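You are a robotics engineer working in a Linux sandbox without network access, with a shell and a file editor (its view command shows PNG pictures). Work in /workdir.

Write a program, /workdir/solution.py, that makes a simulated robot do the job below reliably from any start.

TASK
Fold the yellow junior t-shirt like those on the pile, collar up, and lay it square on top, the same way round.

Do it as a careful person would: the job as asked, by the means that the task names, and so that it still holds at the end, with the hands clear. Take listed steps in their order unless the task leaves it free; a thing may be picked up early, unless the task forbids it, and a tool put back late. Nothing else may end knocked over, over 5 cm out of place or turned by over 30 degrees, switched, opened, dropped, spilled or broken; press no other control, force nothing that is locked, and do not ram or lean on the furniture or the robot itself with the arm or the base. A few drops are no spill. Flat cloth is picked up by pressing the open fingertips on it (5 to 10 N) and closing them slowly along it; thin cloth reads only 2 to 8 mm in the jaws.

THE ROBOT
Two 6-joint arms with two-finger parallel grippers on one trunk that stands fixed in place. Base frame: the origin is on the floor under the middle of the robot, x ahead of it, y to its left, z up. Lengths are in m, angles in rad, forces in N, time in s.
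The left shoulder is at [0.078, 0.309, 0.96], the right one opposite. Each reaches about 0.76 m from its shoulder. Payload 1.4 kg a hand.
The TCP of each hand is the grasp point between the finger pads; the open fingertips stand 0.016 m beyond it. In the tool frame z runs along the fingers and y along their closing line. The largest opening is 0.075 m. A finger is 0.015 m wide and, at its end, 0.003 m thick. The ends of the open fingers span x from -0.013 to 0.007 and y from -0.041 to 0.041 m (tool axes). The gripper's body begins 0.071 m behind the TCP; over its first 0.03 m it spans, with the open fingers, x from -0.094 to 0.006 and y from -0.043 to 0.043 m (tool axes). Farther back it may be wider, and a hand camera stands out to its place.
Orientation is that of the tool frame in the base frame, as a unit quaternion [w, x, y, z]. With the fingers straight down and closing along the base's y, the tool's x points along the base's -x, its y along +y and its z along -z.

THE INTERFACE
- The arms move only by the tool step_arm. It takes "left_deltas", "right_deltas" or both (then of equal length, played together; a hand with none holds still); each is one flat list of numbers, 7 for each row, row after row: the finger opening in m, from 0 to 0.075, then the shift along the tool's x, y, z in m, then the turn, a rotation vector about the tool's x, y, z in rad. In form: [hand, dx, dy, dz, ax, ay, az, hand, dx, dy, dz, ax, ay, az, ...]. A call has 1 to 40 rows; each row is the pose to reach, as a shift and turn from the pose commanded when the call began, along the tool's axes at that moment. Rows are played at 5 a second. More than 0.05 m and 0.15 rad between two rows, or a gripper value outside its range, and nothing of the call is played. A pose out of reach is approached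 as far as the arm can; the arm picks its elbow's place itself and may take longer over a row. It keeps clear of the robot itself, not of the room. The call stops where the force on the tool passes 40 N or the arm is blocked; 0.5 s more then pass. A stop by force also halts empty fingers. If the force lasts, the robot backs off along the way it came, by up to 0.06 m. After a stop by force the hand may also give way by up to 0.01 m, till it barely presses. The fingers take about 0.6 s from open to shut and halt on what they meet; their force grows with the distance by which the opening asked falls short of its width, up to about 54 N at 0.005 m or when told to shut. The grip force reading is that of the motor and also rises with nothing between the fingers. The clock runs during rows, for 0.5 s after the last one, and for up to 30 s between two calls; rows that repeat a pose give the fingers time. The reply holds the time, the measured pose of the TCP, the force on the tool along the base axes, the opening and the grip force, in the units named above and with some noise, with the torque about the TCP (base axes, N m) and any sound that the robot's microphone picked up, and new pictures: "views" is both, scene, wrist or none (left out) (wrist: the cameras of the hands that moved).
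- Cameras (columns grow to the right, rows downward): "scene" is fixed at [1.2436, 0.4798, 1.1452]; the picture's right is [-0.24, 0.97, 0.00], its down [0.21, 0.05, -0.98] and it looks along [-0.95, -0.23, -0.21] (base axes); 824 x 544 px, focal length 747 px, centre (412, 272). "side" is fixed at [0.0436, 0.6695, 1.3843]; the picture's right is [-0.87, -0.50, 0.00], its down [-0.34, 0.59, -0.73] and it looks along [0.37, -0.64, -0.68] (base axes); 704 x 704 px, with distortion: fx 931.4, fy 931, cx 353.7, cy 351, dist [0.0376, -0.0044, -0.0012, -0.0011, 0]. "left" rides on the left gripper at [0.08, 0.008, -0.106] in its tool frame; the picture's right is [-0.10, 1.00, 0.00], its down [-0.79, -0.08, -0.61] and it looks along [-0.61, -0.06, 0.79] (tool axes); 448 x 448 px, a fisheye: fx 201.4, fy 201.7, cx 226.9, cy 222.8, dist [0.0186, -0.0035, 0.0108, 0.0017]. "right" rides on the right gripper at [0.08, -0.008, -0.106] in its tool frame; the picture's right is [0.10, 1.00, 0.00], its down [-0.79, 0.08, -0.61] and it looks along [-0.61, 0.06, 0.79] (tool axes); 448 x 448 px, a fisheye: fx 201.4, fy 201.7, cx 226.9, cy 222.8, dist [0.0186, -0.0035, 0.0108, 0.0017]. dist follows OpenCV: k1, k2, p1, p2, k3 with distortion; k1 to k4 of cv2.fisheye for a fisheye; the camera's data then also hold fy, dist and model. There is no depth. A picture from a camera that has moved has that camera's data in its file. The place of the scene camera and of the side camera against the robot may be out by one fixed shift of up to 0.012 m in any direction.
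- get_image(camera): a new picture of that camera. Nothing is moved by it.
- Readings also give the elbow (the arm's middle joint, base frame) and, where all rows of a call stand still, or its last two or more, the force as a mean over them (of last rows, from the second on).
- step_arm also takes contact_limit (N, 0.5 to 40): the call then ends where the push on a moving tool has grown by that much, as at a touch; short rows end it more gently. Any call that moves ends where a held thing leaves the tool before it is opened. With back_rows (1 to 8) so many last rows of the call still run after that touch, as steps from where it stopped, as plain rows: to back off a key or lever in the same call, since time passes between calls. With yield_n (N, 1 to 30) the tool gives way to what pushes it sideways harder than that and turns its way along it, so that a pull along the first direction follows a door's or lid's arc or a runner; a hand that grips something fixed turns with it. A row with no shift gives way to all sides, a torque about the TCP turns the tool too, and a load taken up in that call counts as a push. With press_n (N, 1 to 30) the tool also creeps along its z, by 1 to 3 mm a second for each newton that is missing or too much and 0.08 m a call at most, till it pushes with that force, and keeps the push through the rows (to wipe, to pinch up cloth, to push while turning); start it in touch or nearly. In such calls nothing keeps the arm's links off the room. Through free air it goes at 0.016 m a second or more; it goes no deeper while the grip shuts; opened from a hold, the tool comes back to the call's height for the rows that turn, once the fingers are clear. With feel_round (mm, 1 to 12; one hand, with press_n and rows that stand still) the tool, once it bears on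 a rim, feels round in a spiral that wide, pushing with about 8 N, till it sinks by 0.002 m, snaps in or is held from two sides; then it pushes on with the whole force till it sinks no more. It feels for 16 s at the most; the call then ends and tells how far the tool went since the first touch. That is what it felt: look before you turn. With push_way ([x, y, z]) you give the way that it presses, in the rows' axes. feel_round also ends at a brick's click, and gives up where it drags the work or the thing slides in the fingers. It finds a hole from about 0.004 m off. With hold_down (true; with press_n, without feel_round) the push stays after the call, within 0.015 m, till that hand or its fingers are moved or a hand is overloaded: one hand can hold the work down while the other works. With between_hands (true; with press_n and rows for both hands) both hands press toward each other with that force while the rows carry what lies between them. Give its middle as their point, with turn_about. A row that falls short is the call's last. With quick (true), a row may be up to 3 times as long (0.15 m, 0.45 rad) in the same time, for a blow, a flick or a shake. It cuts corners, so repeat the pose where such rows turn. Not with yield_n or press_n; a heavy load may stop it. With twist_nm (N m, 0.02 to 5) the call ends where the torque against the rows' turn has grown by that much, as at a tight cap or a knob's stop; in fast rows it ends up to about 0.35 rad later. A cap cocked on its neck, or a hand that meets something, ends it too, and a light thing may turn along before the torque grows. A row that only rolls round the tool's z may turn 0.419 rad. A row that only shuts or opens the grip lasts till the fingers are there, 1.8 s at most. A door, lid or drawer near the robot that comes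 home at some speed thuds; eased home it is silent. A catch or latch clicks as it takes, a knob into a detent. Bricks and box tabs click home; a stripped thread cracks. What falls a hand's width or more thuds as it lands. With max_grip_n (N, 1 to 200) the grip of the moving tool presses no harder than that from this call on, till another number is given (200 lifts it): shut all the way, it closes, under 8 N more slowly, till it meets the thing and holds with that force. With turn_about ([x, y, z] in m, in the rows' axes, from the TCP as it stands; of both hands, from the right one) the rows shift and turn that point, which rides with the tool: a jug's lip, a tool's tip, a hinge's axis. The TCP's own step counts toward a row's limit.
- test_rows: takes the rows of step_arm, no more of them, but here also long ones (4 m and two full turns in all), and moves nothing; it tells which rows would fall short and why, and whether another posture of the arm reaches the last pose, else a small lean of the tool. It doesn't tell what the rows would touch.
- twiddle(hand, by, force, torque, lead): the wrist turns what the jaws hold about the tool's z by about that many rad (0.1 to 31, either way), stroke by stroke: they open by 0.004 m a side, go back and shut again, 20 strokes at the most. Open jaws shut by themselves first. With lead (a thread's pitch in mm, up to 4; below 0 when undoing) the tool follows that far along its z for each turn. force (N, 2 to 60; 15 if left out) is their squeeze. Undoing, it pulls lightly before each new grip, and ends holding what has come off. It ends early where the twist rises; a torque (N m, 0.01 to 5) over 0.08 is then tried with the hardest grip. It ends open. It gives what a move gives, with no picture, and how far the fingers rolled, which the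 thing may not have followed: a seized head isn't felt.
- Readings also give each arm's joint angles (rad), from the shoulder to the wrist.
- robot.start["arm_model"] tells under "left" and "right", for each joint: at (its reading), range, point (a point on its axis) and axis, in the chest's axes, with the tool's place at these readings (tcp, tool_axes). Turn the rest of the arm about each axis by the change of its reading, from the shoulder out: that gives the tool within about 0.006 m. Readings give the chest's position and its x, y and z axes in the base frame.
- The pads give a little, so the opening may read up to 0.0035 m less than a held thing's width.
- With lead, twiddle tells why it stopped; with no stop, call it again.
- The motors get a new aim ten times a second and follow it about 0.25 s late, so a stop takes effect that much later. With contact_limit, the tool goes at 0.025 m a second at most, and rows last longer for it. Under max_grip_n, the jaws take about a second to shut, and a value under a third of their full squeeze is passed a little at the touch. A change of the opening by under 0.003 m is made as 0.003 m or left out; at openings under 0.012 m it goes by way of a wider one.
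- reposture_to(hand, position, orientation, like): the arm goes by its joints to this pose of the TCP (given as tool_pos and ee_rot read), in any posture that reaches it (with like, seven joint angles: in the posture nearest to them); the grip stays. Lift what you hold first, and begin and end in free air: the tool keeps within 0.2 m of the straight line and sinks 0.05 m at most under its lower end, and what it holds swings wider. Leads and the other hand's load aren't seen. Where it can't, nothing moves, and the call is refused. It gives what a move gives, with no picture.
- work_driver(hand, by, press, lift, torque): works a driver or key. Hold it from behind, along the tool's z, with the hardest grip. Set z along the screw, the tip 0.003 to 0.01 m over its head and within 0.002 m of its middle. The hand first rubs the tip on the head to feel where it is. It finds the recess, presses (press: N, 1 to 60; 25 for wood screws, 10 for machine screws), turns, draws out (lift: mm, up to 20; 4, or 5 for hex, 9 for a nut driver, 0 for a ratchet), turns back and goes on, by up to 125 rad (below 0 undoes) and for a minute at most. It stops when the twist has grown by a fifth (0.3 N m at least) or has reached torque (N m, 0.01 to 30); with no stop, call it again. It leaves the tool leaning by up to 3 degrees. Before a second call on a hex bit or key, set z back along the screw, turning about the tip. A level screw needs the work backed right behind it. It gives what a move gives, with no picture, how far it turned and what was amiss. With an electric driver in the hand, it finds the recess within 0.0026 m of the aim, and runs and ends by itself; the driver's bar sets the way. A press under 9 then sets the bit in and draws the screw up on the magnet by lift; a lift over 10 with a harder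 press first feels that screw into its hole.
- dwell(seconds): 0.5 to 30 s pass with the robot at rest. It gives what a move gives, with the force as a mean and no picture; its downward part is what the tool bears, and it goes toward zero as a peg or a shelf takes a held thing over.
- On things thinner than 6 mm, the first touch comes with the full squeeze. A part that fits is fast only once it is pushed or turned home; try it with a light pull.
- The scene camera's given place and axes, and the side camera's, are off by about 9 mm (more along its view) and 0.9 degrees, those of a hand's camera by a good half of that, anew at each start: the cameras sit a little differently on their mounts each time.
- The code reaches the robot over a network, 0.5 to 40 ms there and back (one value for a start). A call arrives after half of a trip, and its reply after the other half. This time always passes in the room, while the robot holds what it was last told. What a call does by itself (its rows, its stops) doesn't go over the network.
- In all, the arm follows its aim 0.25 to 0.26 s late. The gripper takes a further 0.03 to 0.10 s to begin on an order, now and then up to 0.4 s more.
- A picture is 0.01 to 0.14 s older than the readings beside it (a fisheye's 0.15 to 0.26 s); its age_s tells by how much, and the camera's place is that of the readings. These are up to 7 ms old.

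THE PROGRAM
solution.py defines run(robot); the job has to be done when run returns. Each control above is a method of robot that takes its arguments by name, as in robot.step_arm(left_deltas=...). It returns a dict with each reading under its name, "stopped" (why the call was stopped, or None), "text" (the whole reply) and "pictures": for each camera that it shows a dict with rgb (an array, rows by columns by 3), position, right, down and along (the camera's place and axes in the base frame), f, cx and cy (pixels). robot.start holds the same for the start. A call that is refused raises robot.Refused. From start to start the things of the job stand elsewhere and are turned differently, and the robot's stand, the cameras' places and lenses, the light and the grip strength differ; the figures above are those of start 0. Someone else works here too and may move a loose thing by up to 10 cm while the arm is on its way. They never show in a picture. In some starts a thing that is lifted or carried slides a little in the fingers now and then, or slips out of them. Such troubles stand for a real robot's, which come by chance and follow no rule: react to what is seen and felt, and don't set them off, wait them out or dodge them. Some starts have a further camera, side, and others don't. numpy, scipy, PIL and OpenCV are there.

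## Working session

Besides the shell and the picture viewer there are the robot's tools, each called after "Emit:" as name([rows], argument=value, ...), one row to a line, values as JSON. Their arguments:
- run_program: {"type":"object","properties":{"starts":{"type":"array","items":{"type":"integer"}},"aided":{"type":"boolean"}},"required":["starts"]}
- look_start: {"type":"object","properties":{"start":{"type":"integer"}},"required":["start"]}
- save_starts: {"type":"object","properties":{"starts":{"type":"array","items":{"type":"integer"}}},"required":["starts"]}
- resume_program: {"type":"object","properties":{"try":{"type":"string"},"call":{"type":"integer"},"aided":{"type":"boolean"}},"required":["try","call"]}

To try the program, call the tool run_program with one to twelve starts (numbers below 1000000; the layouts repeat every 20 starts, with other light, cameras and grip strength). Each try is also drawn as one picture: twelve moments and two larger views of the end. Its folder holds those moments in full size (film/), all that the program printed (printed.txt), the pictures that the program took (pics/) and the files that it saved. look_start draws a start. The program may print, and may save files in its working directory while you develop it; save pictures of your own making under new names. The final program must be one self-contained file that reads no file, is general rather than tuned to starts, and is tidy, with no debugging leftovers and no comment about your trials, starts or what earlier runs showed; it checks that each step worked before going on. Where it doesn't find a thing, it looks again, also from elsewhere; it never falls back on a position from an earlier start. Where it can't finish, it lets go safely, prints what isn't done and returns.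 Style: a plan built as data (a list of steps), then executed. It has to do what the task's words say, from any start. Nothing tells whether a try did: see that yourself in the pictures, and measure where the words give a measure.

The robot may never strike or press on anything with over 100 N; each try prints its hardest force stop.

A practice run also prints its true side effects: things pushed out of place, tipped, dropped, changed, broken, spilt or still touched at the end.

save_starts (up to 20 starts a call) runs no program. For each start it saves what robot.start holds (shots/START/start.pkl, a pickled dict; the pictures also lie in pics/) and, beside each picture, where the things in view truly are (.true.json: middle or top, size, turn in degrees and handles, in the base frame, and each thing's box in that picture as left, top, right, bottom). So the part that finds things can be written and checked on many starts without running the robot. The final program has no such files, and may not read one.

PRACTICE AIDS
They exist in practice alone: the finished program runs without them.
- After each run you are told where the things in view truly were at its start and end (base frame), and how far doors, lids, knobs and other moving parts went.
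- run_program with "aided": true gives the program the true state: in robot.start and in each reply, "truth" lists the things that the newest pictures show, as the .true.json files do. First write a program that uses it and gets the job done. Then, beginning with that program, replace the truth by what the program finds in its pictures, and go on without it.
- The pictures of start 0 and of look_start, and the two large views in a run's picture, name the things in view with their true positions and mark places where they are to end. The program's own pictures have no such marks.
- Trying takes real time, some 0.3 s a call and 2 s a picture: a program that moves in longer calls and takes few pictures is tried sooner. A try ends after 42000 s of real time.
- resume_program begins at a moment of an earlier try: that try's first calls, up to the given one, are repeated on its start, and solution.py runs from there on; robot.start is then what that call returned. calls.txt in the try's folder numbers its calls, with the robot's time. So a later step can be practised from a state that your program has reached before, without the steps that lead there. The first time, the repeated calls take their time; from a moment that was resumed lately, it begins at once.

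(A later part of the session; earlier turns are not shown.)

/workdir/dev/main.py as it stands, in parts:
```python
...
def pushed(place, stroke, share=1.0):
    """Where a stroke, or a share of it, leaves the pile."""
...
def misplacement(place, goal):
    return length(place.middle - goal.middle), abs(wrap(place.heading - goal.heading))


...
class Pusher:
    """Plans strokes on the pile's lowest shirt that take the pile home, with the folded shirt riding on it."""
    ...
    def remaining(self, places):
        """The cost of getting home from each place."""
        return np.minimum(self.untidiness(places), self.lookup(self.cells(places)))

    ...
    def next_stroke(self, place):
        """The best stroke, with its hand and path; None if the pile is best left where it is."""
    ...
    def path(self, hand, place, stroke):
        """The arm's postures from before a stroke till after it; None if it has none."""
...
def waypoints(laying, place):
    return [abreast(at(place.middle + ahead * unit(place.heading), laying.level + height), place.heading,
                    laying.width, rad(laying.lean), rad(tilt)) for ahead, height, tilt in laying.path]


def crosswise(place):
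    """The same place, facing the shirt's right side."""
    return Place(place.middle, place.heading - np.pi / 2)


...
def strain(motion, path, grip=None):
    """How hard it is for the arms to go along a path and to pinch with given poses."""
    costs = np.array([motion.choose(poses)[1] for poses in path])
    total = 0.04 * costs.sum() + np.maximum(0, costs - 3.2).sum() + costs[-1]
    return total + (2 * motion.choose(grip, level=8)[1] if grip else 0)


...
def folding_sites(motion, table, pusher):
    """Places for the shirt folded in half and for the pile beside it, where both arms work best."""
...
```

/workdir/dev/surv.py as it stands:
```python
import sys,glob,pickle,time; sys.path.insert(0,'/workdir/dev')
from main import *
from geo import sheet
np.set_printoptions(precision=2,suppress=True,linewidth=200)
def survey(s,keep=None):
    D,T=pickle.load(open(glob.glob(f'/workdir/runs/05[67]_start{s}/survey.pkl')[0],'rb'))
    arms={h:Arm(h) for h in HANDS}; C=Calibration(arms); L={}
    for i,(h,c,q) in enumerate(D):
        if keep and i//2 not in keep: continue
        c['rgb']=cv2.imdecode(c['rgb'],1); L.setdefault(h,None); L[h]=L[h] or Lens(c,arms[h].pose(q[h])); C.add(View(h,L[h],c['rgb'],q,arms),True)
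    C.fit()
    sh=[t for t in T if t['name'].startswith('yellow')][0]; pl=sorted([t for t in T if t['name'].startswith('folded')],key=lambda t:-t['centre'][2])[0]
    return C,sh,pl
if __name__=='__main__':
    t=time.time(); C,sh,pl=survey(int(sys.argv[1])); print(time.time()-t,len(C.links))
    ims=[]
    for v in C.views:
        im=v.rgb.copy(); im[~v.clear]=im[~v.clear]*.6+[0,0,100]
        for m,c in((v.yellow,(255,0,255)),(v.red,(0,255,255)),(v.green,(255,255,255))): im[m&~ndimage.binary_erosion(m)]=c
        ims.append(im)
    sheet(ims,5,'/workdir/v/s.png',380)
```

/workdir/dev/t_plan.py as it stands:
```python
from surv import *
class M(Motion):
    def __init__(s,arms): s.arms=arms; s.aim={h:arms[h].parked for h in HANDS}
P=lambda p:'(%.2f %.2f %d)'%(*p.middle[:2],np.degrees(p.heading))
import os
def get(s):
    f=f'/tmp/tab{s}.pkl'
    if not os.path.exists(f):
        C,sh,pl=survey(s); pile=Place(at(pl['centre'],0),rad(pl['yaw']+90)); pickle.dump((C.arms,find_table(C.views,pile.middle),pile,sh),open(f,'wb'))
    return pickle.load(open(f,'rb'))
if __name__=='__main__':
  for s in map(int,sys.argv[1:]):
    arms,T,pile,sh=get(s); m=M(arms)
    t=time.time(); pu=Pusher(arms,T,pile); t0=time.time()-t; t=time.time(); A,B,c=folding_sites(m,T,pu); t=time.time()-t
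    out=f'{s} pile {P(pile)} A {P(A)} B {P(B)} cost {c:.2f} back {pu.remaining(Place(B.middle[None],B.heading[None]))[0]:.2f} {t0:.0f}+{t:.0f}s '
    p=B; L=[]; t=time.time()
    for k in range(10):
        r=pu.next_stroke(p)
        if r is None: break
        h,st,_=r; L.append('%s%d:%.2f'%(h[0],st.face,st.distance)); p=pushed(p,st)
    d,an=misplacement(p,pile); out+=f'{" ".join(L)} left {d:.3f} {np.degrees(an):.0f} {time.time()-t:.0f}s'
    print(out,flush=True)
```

```bash
cd /workdir
cd dev; cat > /tmp/far.py <<'E'
import sys; sys.path.insert(0,'/workdir/dev')
from t_plan import *
class Bare(Pusher):
    TOP=PILE_TOP+.003; REACH=rad([0,45,60,75,90,105,120,150,180]),[.74,.72,.68,.68,.655,.605,.515,.455,.415]
for s in map(int,sys.argv[1:]):
    arms,T,pile,sh=get(s); m=M(arms); pu=Pusher(arms,T,pile); A,B,c=folding_sites(m,T,pu)
    for B in [B]+([Place(B.middle+[.03,0,0],B.heading),Place(B.middle+[-.03,0,0],B.heading)] if s in(4,6,18) else []):
        po=Bare(arms,T,B); p=pile; L=[]; v=po.remaining(Place(p.middle[None],np.array([p.heading])))[0]
        for k in range(14):
            r=po.next_stroke(p)
            if r is None: break
            h,st,_=r; L.append('%s%d:%.2f'%(h[0],st.face,st.distance)); p=pushed(p,st)
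        d,an=misplacement(p,B); path=waypoints(ON_PILE,crosswise(B))
        print(s,P(pile),'B',P(B),'strain %.2f V %.2f'%(strain(m,[path[k] for k in (0,3,-1)]),v),*L,'left %.3f %.0f'%(d,np.degrees(an)),flush=True)
E
export OMP_NUM_THREADS=1 OPENBLAS_NUM_THREADS=1; (python3 /tmp/far.py 0 1 2 3 4 5 6 7 8 9 > /tmp/a.txt 2>&1 &  python3 /tmp/far.py 10 11 12 13 14 15 16 17 18 19 > /tmp/b.txt 2>&1; wait); cat /tmp/a.txt /tmp/b.txt
```

```text
0 (0.54 0.17 55) B (0.40 0.36 80) strain 0.39 V 1.29 l2:0.07 r0:0.10 r0:0.08 l0:0.10 left 0.007 2
1 (0.47 -0.47 7) B (0.40 -0.36 80) strain 0.05 V 1.08 r1:0.02 r1:0.10 r1:0.04 r2:0.05 left 0.020 5
2 (0.44 -0.32 -24) B (0.40 -0.32 59) strain 0.20 V 0.74 r3:0.06 r1:0.06 left 0.008 1
3 (0.51 -0.53 -12) B (0.43 -0.36 80) strain 0.11 V 2.49 r1:0.07 r1:0.10 r1:0.08 r1:0.08 l3:0.05 l2:0.10 left 0.010 3
4 (0.69 -0.09 50) B (0.58 -0.12 59) strain 0.04 V 7.44 l3:0.02 r0:0.04 r0:0.04 r0:0.04 l2:0.04 r0:0.02 l2:0.05 r0:0.08 l2:0.08 r0:0.10 l2:0.10 l2:0.07 left 0.005 3
4 (0.69 -0.09 50) B (0.61 -0.12 59) strain 6.34 V 7.24 l3:0.01 r0:0.01 r0:0.02 r0:0.01 r0:0.01 r0:0.01 l2:0.04 r0:0.04 l2:0.04 r0:0.02 r0:0.10 l2:0.10 l2:0.08 r0:0.02 left 0.022 13
4 (0.69 -0.09 50) B (0.55 -0.12 59) strain 0.01 V 7.78 r3:0.01 r0:0.01 r0:0.02 r0:0.04 l2:0.04 r0:0.04 l2:0.02 r0:0.01 r0:0.10 l2:0.10 r0:0.10 r0:0.04 l2:0.07 l2:0.05 left 0.100 21
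5 (0.47 -0.35 12) B (0.40 -0.36 80) strain 0.05 V 0.80 r1:0.10 l2:0.10 r2:0.01 left 0.003 0
6 (0.69 0.01 31) B (0.58 -0.12 59) strain 0.04 V 6.83 l3:0.02 l3:0.01 l3:0.01 r1:0.05 l3:0.05 r1:0.10 l3:0.10 l3:0.10 l3:0.02 r1:0.08 r3:0.05 left 0.006 4
6 (0.69 0.01 31) B (0.61 -0.12 59) strain 6.34 V 6.09 l3:0.02 l3:0.01 r1:0.05 l3:0.06 r1:0.10 l3:0.10 l3:0.08 r1:0.05 r3:0.06 left 0.010 3
6 (0.69 0.01 31) B (0.55 -0.12 59) strain 0.01 V 7.65 l3:0.02 l3:0.01 l3:0.01 r1:0.05 l3:0.07 r1:0.10 l3:0.10 l3:0.10 r1:0.06 r1:0.08 r3:0.05 l2:0.05 left 0.005 1
7 (0.56 -0.33 -13) B (0.43 -0.32 70) strain 0.07 V 1.43 r1:0.10 r1:0.10 l2:0.07 l2:0.10 left 0.012 1
8 (0.55 -0.47 -25) B (0.43 -0.36 80) strain 0.11 V 2.49 r1:0.10 r1:0.10 r1:0.10 l3:0.02 l2:0.05 r2:0.10 left 0.008 1
9 (0.39 -0.27 13) B (0.40 -0.28 59) strain 0.19 V 0.65 r3:0.06 r1:0.05 left 0.001 4
10 (0.43 -0.31 -2) B (0.40 -0.32 59) strain 0.20 V 0.67 r1:0.06 l2:0.07 left 0.015 3
11 (0.54 -0.44 31) B (0.46 -0.32 80) strain 0.04 V 3.10 r0:0.07 r0:0.10 r0:0.10 r0:0.07 l2:0.10 l2:0.10 left 0.015 2
12 (0.48 -0.48 4) B (0.43 -0.32 70) strain 0.07 V 1.13 r1:0.05 r1:0.05 r1:0.10 r3:0.04 left 0.014 5
13 (0.50 -0.15 -14) B (0.43 -0.32 70) strain 0.04 V 1.07 l3:0.07 r1:0.06 l3:0.04 l2:0.07 l2:0.05 left 0.003 1
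14 (0.29 -0.42 13) B (0.40 -0.32 70) strain 0.14 V 1.85 r3:0.06 r1:0.10 r1:0.07 r3:0.08 r1:0.05 r0:0.04 left 0.003 1
15 (0.39 -0.39 32) B (0.40 -0.32 70) strain 0.14 V 0.61 r1:0.04 r0:0.05 left 0.004 1
16 (0.48 -0.34 -4) B (0.40 -0.36 80) strain 0.05 V 0.92 r1:0.10 l3:0.02 l2:0.10 left 0.006 5
17 (0.47 -0.22 14) B (0.43 -0.28 59) strain 0.06 V 0.73 r1:0.05 r3:0.04 l2:0.07 left 0.005 2
18 (0.64 -0.13 71) B (0.58 -0.16 70) strain 0.08 V 1.00 l2:0.05 r0:0.10 l2:0.08 left 0.009 4
18 (0.64 -0.13 71) B (0.61 -0.16 70) strain 7.31 V 0.80 l2:0.04 left 0.025 4
18 (0.64 -0.13 71) B (0.55 -0.16 70) strain 0.01 V 1.22 l2:0.05 r0:0.08 r0:0.04 l2:0.10 l2:0.01 left 0.005 0
19 (0.45 -0.47 -28) B (0.40 -0.36 80) strain 0.03 V 0.98 r1:0.07 r1:0.10 r2:0.05 left 0.020 3
```

```bash
cd /workdir; wc -l src/*.py dev/*.py
```

```text
    89 src/a_head.py
   350 src/b_arm.py
   242 src/c_view.py
   104 src/d_find.py
   148 src/e_push.py
    70 src/f_site.py
   144 src/g_job.py
   346 dev/arm.py
     4 dev/build.py
    68 dev/cal.py
    55 dev/cal2.py
    37 dev/devrun.py
    36 dev/fitclash.py
    26 dev/fitclash2.py
    34 dev/fx.py
    45 dev/geo.py
    15 dev/last.py
    16 dev/lay.py
  1159 dev/main.py
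     6 dev/mkcache.py
    14 dev/multi.py
    12 dev/show.py
    19 dev/spy.py
    17 dev/stiff.py
    21 dev/surv.py
    21 dev/t_cal.py
    14 dev/t_cal2.py
    42 dev/t_cal3.py
    13 dev/t_heap.py
    22 dev/t_plan.py
    16 dev/t_pr.py
    15 dev/t_tab.py
    13 dev/t_tie.py
    18 dev/t_tip.py
    10 dev/t_top.py
    10 dev/top.py
    33 dev/zone.py
  3304 total
```

```bash
cd /workdir; cat src/a_head.py src/b_arm.py
```

```text
"""Fold the loose t-shirt like those on the pile and lay it square on top."""
from collections import namedtuple

import cv2
import numpy as np
from numpy import radians as rad
from scipy import ndimage
from scipy.optimize import least_squares, minimize
from scipy.spatial import ConvexHull
from scipy.spatial.transform import Rotation

HANDS = ("left", "right")
TABLE = 0.738  # height of the table top
TRAVEL = 0.90  # fingertips at this height clear all that lies on the table
PILE_TOP = 0.802
HALF = np.array([0.1145, 0.0945])  # half the pile's length and width
PRINT_LEVEL = 0.793  # height of the print on the pile
# The middles of the print's flag and green from the middle of a folded shirt: toward the collar, to the left.
FLAG, GREEN = np.array([0.003, -0.007, 0.0]), np.array([-0.056, 0.0015, 0.0])
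UP = np.array([0.0, 0.0, 1.0])

Pose = namedtuple("Pose", "tip frame")
Place = namedtuple("Place", "middle heading")  # on the table; a shirt's heading points to its collar


class Setback(Exception):
    """A step did not work; the job may be taken up again from what is seen."""


def unit(angle):
    return np.stack([np.cos(angle), np.sin(angle), np.zeros_like(angle, float)], -1)


def at(point, z):
    return np.array([point[0], point[1], z])


def bearing(vector):
    return np.arctan2(vector[..., 1], vector[..., 0])


def wrap(angle):
    return (angle + np.pi) % (2 * np.pi) - np.pi


def length(vector):
    return np.linalg.norm(vector, axis=-1)


def combinations(*values):
    """Every combination of the values, as one flat array for each."""
    return [grid.ravel() for grid in np.meshgrid(*values, indexing="ij")]


def turn(axis, angle):
    """Rotation matrices about the base axis 0, 1 or 2."""
    angle = np.asarray(angle, float)
    i, j = (axis + 1) % 3, (axis + 2) % 3
    matrix = np.zeros(angle.shape + (3, 3))
    matrix[..., axis, axis] = 1
    matrix[..., i, i] = matrix[..., j, j] = np.cos(angle)
    matrix[..., j, i] = np.sin(angle)
    matrix[..., i, j] = -np.sin(angle)
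    return matrix


def spin(vector):
    """Rotation matrices from rotation vectors."""
    vector = np.asarray(vector, float)
    return Rotation.from_rotvec(vector.reshape(-1, 3)).as_matrix().reshape(vector.shape + (3,))


def rotvec(first, second):
    """The turn from one frame to another, in the axes of the first."""
    return Rotation.from_matrix(np.swapaxes(first, -1, -2) @ second).as_rotvec()


def downward(yaw, tilt=0.0, toward=None):
    """Fingers down, the camera looking along yaw; then the tips swung by tilt toward a heading."""
    toward = yaw if toward is None else toward
    return turn(2, toward) @ turn(1, -tilt) @ turn(2, yaw - toward) @ np.diag([-1.0, 1.0, -1.0])


def abreast(middle, ahead, width, lean=0.0, tilt=0.0):
    """Both hands side by side, cameras outward, the tips leaning together and tilted ahead."""
    swing = spin(-tilt * unit(ahead + np.pi / 2))
    return {hand: Pose(middle + side * width / 2 * unit(ahead + np.pi / 2),
                       swing @ downward(ahead - side * np.pi / 2, lean))
            for hand, side in zip(HANDS, (1, -1))}
# ---------------------------------------------------------------- the arms

class Arm:
    """Kinematics of one arm. Joints: heading, shoulder, elbow, wrist pitch, wrist yaw, roll."""

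    UPPER, FORE, BEND, WRIST, SHOULDER = 0.264, 0.2522, 0.24, 0.0739, 0.02
    TIP = np.array([-0.003, 0.0, 0.016])  # fingertip from the TCP, tool axes
    HAND = np.array([0.0437, 0.0, 0.1665]) + TIP  # fingertip from the wrist
    LOW = np.array([-2.5, -1.5, 0.0, -1.536, -1.536, -2.059])
    HIGH = np.array([2.5, 2.059, 3.054, 1.536, 1.536, 2.059])
    STIFFNESS = np.array([46.0, 70.0, 65.0, 20.0, 10.0, 4.0])
    # Outermost points of the hand from the fingertip: camera, rail ends, motor.
    CORNERS = np.array([[0.086, 0, -0.138], [-0.037, 0.065, -0.116], [-0.037, -0.065, -0.116],
                        [-0.087, 0, -0.116]])
    # The arm as balls: link, centre in the link's axes, radius.
    BALLS = np.array([
        (0, 0, 0, .12, .04), (0, 0, 0, .2, .046), (0, 0, 0, .273, .062),
        (1, -.035, 0, .06, .062), (1, -.032, 0, .121, .04), (1, 0, 0, .186, .036),
        (2, 0, 0, .013, .048), (2, 0, 0, .083, .036), (2, -.069, 0, .076, .034),
        (3, -.047, 0, -.14, .034), (3, -.05, .03, -.095, .028), (3, -.05, -.03, -.095, .028),
        (3, -.085, 0, -.095, .02), (3, .085, 0, -.13, .018), (3, -.02, 0, -.05, .022),
        (3, 0, 0, -.01, .01)])
    # Errors found by calibration: joint zeros, sag under weight, camera turn, camera shift.
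    USUAL = np.r_[np.zeros(6), rad([0, 0.25, -1.3, 0.6, 0.5, 0]), np.zeros(6)]
    SPREAD = np.r_[[0.04] * 6, rad([0.01, 0.1, 0.4, 0.3, 0.5, 0.3]), [0.007] * 3, [0.003] * 3]

    def __init__(self, hand):
        self.base = np.array([0.06, 0.3 if hand == "left" else -0.3, 0.96])
        self.errors = self.USUAL.copy()
        self.parked = self.solve(self.base * [1, 1.4, 1] + [0.3, 0, 0], downward(0))[0]

    def links(self, q):
        """Origin and frame of upper arm, forearm, wrist and hand (the last at the fingertip)."""
        heading = turn(2, q[..., 0])
        upper = heading @ turn(1, q[..., 1])
        fore = upper @ turn(1, q[..., 2] - self.BEND)
        wrist = upper @ turn(1, q[..., 2] + q[..., 3])
        tool = wrist @ turn(0, -q[..., 4]) @ turn(2, q[..., 5])
        shoulder = self.base + self.SHOULDER * heading[..., 0]
        elbow = shoulder + self.UPPER * upper[..., 2]
        hinge = elbow + self.FORE * fore[..., 2]
        tip = hinge + self.WRIST * wrist[..., 2] + tool @ self.HAND
        return [Pose(shoulder, upper), Pose(elbow, fore), Pose(hinge, wrist), Pose(tip, tool)]

    def pose(self, q):
        return self.links(q)[3]

    def solve(self, tip, frame):
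        """Joints for a pose, and the arm's length that is left to spare."""
        wrist = tip - frame @ self.HAND - self.base
        heading = np.arctan2(wrist[..., 1], wrist[..., 0])
        local = turn(2, -heading) @ frame
        pitch = np.arctan2(local[..., 0, 2], local[..., 2, 2]) % (2 * np.pi)
        local = turn(1, -pitch) @ local
        yaw = np.arcsin(np.clip(local[..., 1, 2], -1, 1))
        roll = np.arctan2(-local[..., 0, 1], local[..., 0, 0])
        out = np.hypot(wrist[..., 0], wrist[..., 1]) - self.SHOULDER - self.WRIST * np.sin(pitch)
        up = wrist[..., 2] - self.WRIST * np.cos(pitch)
        span = np.hypot(out, up)
        bend = np.arccos(np.clip((span ** 2 - self.UPPER ** 2 - self.FORE ** 2)
                                 / (2 * self.UPPER * self.FORE), -1, 1))
        shoulder = np.arctan2(out, up) - np.arctan2(self.FORE * np.sin(bend),
                                                    self.UPPER + self.FORE * np.cos(bend))
        elbow = bend + self.BEND
        q = np.stack([heading, shoulder, elbow, pitch - shoulder - elbow, yaw, roll], -1)
        return q, self.UPPER + self.FORE - span

    def freedom(self, q, spare, tip, frame):
        """How far a posture is from joint limits, full stretch and the robot's own beam."""
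        read = q - self.errors[:6]
        limits = np.minimum(read - self.LOW, self.HIGH - read).min(-1)
        points = tip[..., None, :] + np.vstack([self.CORNERS, np.zeros(3)]) @ np.swapaxes(frame, -1, -2)
        beam = np.maximum(points[..., 0] - 0.185, abs(points[..., 1]) - 0.53).min(-1)
        return np.minimum(limits, 8 * np.minimum(spare, beam))

    def postures(self, tip, frame):
        """Joints, frames and freedom for poses, the roll being given up where it runs out."""
        roll = self.solve(tip, frame)[0][..., 5] - self.errors[5]
        frame = frame @ turn(2, np.clip(roll, -1.93, 1.93) - roll)
        q, spare = self.solve(tip, frame)
        return q, frame, self.freedom(q, spare, np.broadcast_to(tip, q.shape[:-1] + (3,)), frame)

    def balls(self, q):
        links = self.links(q)
        return np.stack([links[int(b[0])].tip + links[int(b[0])].frame @ b[1:4] for b in self.BALLS], -2)

    def axes(self, q):
        """A point on each joint's axis, and its direction."""
        upper, fore, wrist, hand = self.links(q)
        centre = wrist.tip + self.WRIST * wrist.frame[..., 2]
        across = upper.frame[..., 1]
        return (np.stack([self.base + 0 * centre, upper.tip, fore.tip, wrist.tip, centre, centre], -2),
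                np.stack([UP + 0 * centre, across, across, across, -wrist.frame[..., 0],
                          hand.frame[..., 2]], -2))

    def torques(self, q, point, force):
        points, directions = self.axes(q)
        return (np.cross(point[..., None, :] - points, force) * directions).sum(-1)

    def weight(self, q):
        """The torque of the arm's weight in each joint, as a share of its usual size."""
        points = self.axes(q)[0]
        hand = points[..., 4, :] + self.pose(q).frame @ [0.005, 0, 0.05]
        masses = [(points[..., 1:3, :].mean(-2), 1.4, 2), (points[..., 2:4, :].mean(-2), 1.0, 3),
                  (points[..., 4, :], 0.8, 4), (hand, 0.7, 6)]
        total = sum(self.torques(q, centre, -9.8 * mass * UP) * (np.arange(6) < borne_by)
                    for centre, mass, borne_by in masses)
        return total / [1, 8, 5, 1, 0.5, 0.5]

    def misreading(self, q):
        """True joint angles less those that the motors read."""
        return self.errors[:6] + self.errors[6:12] * self.weight(q)

    def as_read(self, q):
        return q - self.misreading(q - self.misreading(q))

    def pressing(self, q, force):
        """The aim under which the soft arm stays at q and pushes with that force."""
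        return q + self.torques(q, self.pose(q).tip, force[..., None, :]) / self.STIFFNESS


def gap(left, right):
    """Clearance between two arms given as balls."""
    radii = Arm.BALLS[:, 4]
    distance = np.linalg.norm(left[..., :, None, :] - right[..., None, :, :], axis=-1)
    return (distance - radii[:, None] - radii).min((-1, -2))


class Motion:
    """Moves the arms. Poses are true ones; what the motors are told is corrected for their errors."""

    LEANS = rad(np.array([(out, side) for out in np.arange(-40, 105, 4) for side in np.arange(-32, 33, 8)]))
    GAP = 0.028

    def __init__(self, robot):
        self.robot = robot
        self.reply = robot.start
        self.arms = {hand: Arm(hand) for hand in HANDS}
        self.aim = {hand: self.reading(hand) for hand in HANDS}
        self.jaws = {hand: min(0.075, self.opening(hand)) for hand in HANDS}

    def reading(self, hand):
        w, x, y, z = self.reply[hand + "_ee_rot"]
        frame = Rotation.from_quat([x, y, z, w]).as_matrix()
        return self.arms[hand].solve(self.reply[hand + "_tool_pos"] + frame @ Arm.TIP, frame)[0]

    def opening(self, hand):
        return self.reply[hand + "_opening"]

    def aimed(self, hand):
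        return self.aim[hand] + self.arms[hand].misreading(self.aim[hand])

    def reached(self, hand):
        q = self.reading(hand)
        return q + self.arms[hand].misreading(q)

    def pose(self, hand):
        return self.arms[hand].pose(self.aimed(hand))

    def lag(self, hand):
        return self.arms[hand].pose(self.reached(hand)).tip - self.pose(hand).tip

    def height(self, hand):
        return self.arms[hand].pose(self.reached(hand)).tip[2]

    def play(self, rows, jaws=None, views="none", **options):
        """Send rows of joint angles; jaws is one opening, or one for each row."""
        count = len(next(iter(rows.values())))
        for first in range(0, count, 40):
            part = slice(first, first + 40)
            deltas, ends = {}, {}
            for hand, q in rows.items():
                arm = self.arms[hand]
                aims = arm.as_read(np.asarray(q)[part])
                openings = np.broadcast_to(self.jaws[hand] if jaws is None else jaws, count)[part]
                start, poses = arm.pose(self.aim[hand]), arm.pose(aims)
                shift = (poses.tip - start.tip - (poses.frame - start.frame) @ Arm.TIP) @ start.frame
                table = np.column_stack([openings, shift, rotvec(start.frame, poses.frame)])
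                deltas[hand + "_deltas"] = table.ravel().tolist()
                ends[hand] = aims[-1], float(openings[-1])
            self.reply = self.robot.step_arm(views=views if first + 40 >= count else "none",
                                             **deltas, **options)
            failed = self.reply["stopped"] or "out of reach" in self.reply["text"]
            for hand, (aim, opening) in ends.items():
                self.aim[hand] = self.reading(hand) if failed else aim
                self.jaws[hand] = opening
            if failed:
                raise Setback(f"a move ended early ({self.reply['stopped'] or 'out of reach'})")

    def follow(self, paths, speed, hold=0, **options):
        """Play closely spaced joint paths at a steady pace."""
        pace = 1e-6
        for hand, q in paths.items():
            tip, frame = self.arms[hand].pose(q)
            shifts = np.linalg.norm(np.diff(tip - frame @ Arm.TIP, axis=0), axis=1)
            turns = np.linalg.norm(rotvec(frame[:-1], frame[1:]), axis=1)
            pace = np.maximum(pace, np.maximum(shifts / (speed / 5), turns / 0.13))
        clock = np.r_[0, np.cumsum(pace)]
        count = int(np.ceil(clock[-1]))
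        times = np.arange(1, count + hold + 1) / count * clock[-1]
        self.play({hand: np.column_stack([np.interp(times, clock, joint) for joint in q.T])
                   for hand, q in paths.items()}, **options)

    def options(self, hand, pose, level, before=None):
        """Postures that lean away from a pose, with the cost of each."""
        arm = self.arms[hand]
        heading = bearing(pose.tip - arm.base)
        leans = self.LEANS @ [unit(heading - np.pi / 2), unit(heading)]
        q, frame, freedom = arm.postures(pose.tip, spin(leans) @ pose.frame)
        lowest = pose.tip[2] + (frame[:, 2] @ Arm.CORNERS.T).min(-1)
        fault = 40 * np.maximum(0, 0.1 - freedom) + 150 * np.maximum(0, TABLE + 0.025 - lowest)
        cost = self.LEANS ** 2 @ [1, 1.5] + level * frame[:, 2, 1] ** 2 + fault
        if before is not None:
            cost = cost + 0.3 * ((q - before) ** 2).sum(-1)
        return q, cost

    def pick(self, options):
        """The cheapest of the hands' postures that keep the arms apart, and their cost."""
        best = []
        for hand in HANDS:
            q, cost = options.get(hand, (self.aimed(hand)[None], np.zeros(1)))
            order = np.argsort(cost)[:60]
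            best.append((q[order], cost[order]))
        for count in (1, 12, 60):
            left, right = (self.arms[hand].balls(q[:count]) for hand, (q, _) in zip(HANDS, best))
            tight = np.maximum(0, self.GAP - gap(left[:, None], right[None]))
            if not tight.all():
                break
        total = best[0][1][:count, None] + best[1][1][None, :count] + 150 * tight
        picks = np.unravel_index(total.argmin(), total.shape)
        return {hand: q[i] for hand, (q, _), i in zip(HANDS, best, picks) if hand in options}, total.min()

    def choose(self, poses, level=0.0, before=None):
        """Joints as near to the poses as reach and room allow, and their cost."""
        return self.pick({hand: self.options(hand, pose, level, before and before[hand])
                          for hand, pose in poses.items()})

    def upright(self, hand, tip, yaw):
        """The most upright posture that has both fingertips on one level, and its cost."""
        arm, tilts = self.arms[hand], rad(np.arange(-44, 61, 4))
        frames = downward(yaw + 0 * tilts, tilts)
        q, spare = arm.solve(tip, frames)
        costs = tilts ** 2 + 0.05 * q[:, 5] ** 2 + 40 * np.maximum(0, 0.2 - arm.freedom(q, spare, arm.pose(q).tip, frames))
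        return q[costs.argmin()], costs.min()

    def carry(self, waypoints, speed=0.15, **options):
        """Move the fingertips along straight lines through waypoints, each a pose for each hand."""
        last = {hand: self.pose(hand) for hand in waypoints[0]}
        chosen = [{hand: self.aimed(hand) for hand in last}]
        for goal in waypoints:
            shifts = {hand: goal[hand].tip - last[hand].tip for hand in last}
            turns = {hand: rotvec(last[hand].frame, goal[hand].frame) for hand in last}
            count = int(max(np.linalg.norm(shifts[hand]) / 0.03 + np.linalg.norm(turns[hand]) / 0.25
                            for hand in last)) + 1
            for share in np.arange(1, count + 1) / count:
                poses = {hand: Pose(tip + share * shifts[hand], frame @ spin(share * turns[hand]))
                         for hand, (tip, frame) in last.items()}
                chosen.append(self.choose(poses, before=chosen[-1])[0])
            last = goal
        self.follow({hand: np.array([q[hand] for q in chosen]) for hand in last}, speed, **options)

    def sweep(self, hand, joints, speed):
        """Move one fingertip along straight lines through these postures."""
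        arm = self.arms[hand]
        frames = arm.pose(np.concatenate([np.linspace(a, b, 8) for a, b in zip(joints, joints[1:])])).frame
        ends = arm.pose(joints).tip
        tips = np.concatenate([np.linspace(a, b, 8) for a, b in zip(ends, ends[1:])])
        self.follow({hand: arm.solve(tips, frames)[0]}, speed)

    def shift(self, shifts, speed=0.15, **options):
        """Move hands by a vector each, without turning them."""
        poses = {hand: self.pose(hand) for hand in shifts}
        self.carry([{hand: Pose(tip + shifts[hand], frame) for hand, (tip, frame) in poses.items()}],
                   speed, **options)

    def glide(self, joints, **options):
        """Go through free air by the joints, on a route that keeps the arms apart and off the work."""
        start = {hand: self.aimed(hand) for hand in HANDS}
        goal = {**start, **joints}
        parked = {hand: arm.parked for hand, arm in self.arms.items()}
        detours = [[], [{**start, "left": goal["left"]}], [{**start, "right": goal["right"]}],
                   [{**start, "left": parked["left"]}, {**goal, "left": parked["left"]}],
                   [{**start, "right": parked["right"]}, {**goal, "right": parked["right"]}], [parked]]
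        routes = []
        for detour in detours:
            stops = [start, *detour, goal]
            paths = {hand: np.vstack([np.linspace(a[hand], b[hand], 30) for a, b in zip(stops, stops[1:])])
                     for hand in HANDS}
            routes.append((self.hazard(paths), len(routes), paths))
            if routes[-1][0] < 0.002:
                break
        paths = min(routes)[2]
        self.follow({hand: q for hand, q in paths.items() if hand in joints or np.ptp(q, axis=0).any()},
                    0.22, **options)

    def hazard(self, paths):
        """By how much a route comes too near the other arm, the robot's beam or the work."""
        def worse(values, enough):
            return max(0, min(enough, values[0], values[-1]) - values.min())

        total = worse(gap(*(self.arms[hand].balls(paths[hand]) for hand in HANDS)), self.GAP)
        for hand, q in paths.items():
            tip, frame = self.arms[hand].pose(q)
            total += worse(tip[:, 2], TRAVEL - 0.03) + worse(self.arms[hand].freedom(q, 1, tip, frame), 0.05)
        return total

    def hover(self, spots, park=False):
        """Go to above these poses; the other hand may be sent out of the way."""
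        options = {hand: (arm.parked[None], np.zeros(1)) for hand, arm in self.arms.items() if park}
        for hand, (tip, frame) in spots.items():
            options[hand] = self.options(hand, Pose(at(tip, max(TRAVEL - 0.01, tip[2] + 0.05)), frame), 0)
        self.glide(self.pick(options)[0])

    def rise(self, hands):
        self.shift({hand: max(0.02, TRAVEL - self.pose(hand).tip[2]) * UP for hand in hands}, 0.12)

    def relax(self, hand):
        """Stop pushing, without moving the fingertips."""
        self.follow({hand: np.array([self.aimed(hand), self.reached(hand)])}, 0.1)

    def touch(self, spots):
        """Lower the fingertips till they meet what lies at these poses; gives how they trailed in the air."""
        self.carry([{hand: Pose(tip + 0.03 * UP, frame) for hand, (tip, frame) in spots.items()}], 0.12, hold=1)
        lags = {hand: self.lag(hand) for hand in spots}
        free = dict(spots)
        for height in np.arange(0.002, -0.035, -0.008):
            self.follow({hand: np.array([self.aimed(hand), self.arms[hand].solve(tip - lags[hand] + height * UP, frame)[0]])
                         for hand, (tip, frame) in free.items()}, 0.06)
            free = {hand: spot for hand, spot in free.items() if (self.lag(hand) - lags[hand])[2] < 0.004}
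            if not free:
                return lags
        raise Setback("the fingertips met nothing")

    def pinch(self, spots, jaws, force=8.0):
        """From above, press the open fingertips on the cloth at these poses and close them along it."""
        spots = {hand: self.arms[hand].pose(q) for hand, q in self.choose(spots, level=8)[0].items()}
        self.jaws.update(dict.fromkeys(spots, jaws))
        lags = self.touch(spots)
        rows = {}
        for hand, (tip, frame) in spots.items():
            arm = self.arms[hand]
            aim = arm.pressing(arm.solve(at(tip, self.height(hand)) - lags[hand] * [1, 1, 0.5], frame)[0], -force * UP)
            rows[hand] = [(self.aimed(hand) + aim) / 2] + [aim - [0, 0.0005 * row, 0, 0, 0, 0] for row in range(7)]
        self.play(rows, [jaws] * 2 + [0] * 6, max_grip_n=40)

    def let_go(self, hands, jaws=0.03):
        """Open the fingers, draw them back out of the cloth and rise."""
        self.play({hand: [self.aimed(hand)] * 3 for hand in hands}, jaws)
        self.shift({hand: -0.05 * self.pose(hand).frame[:, 2] for hand in hands}, 0.1)
        self.rise(hands)
```

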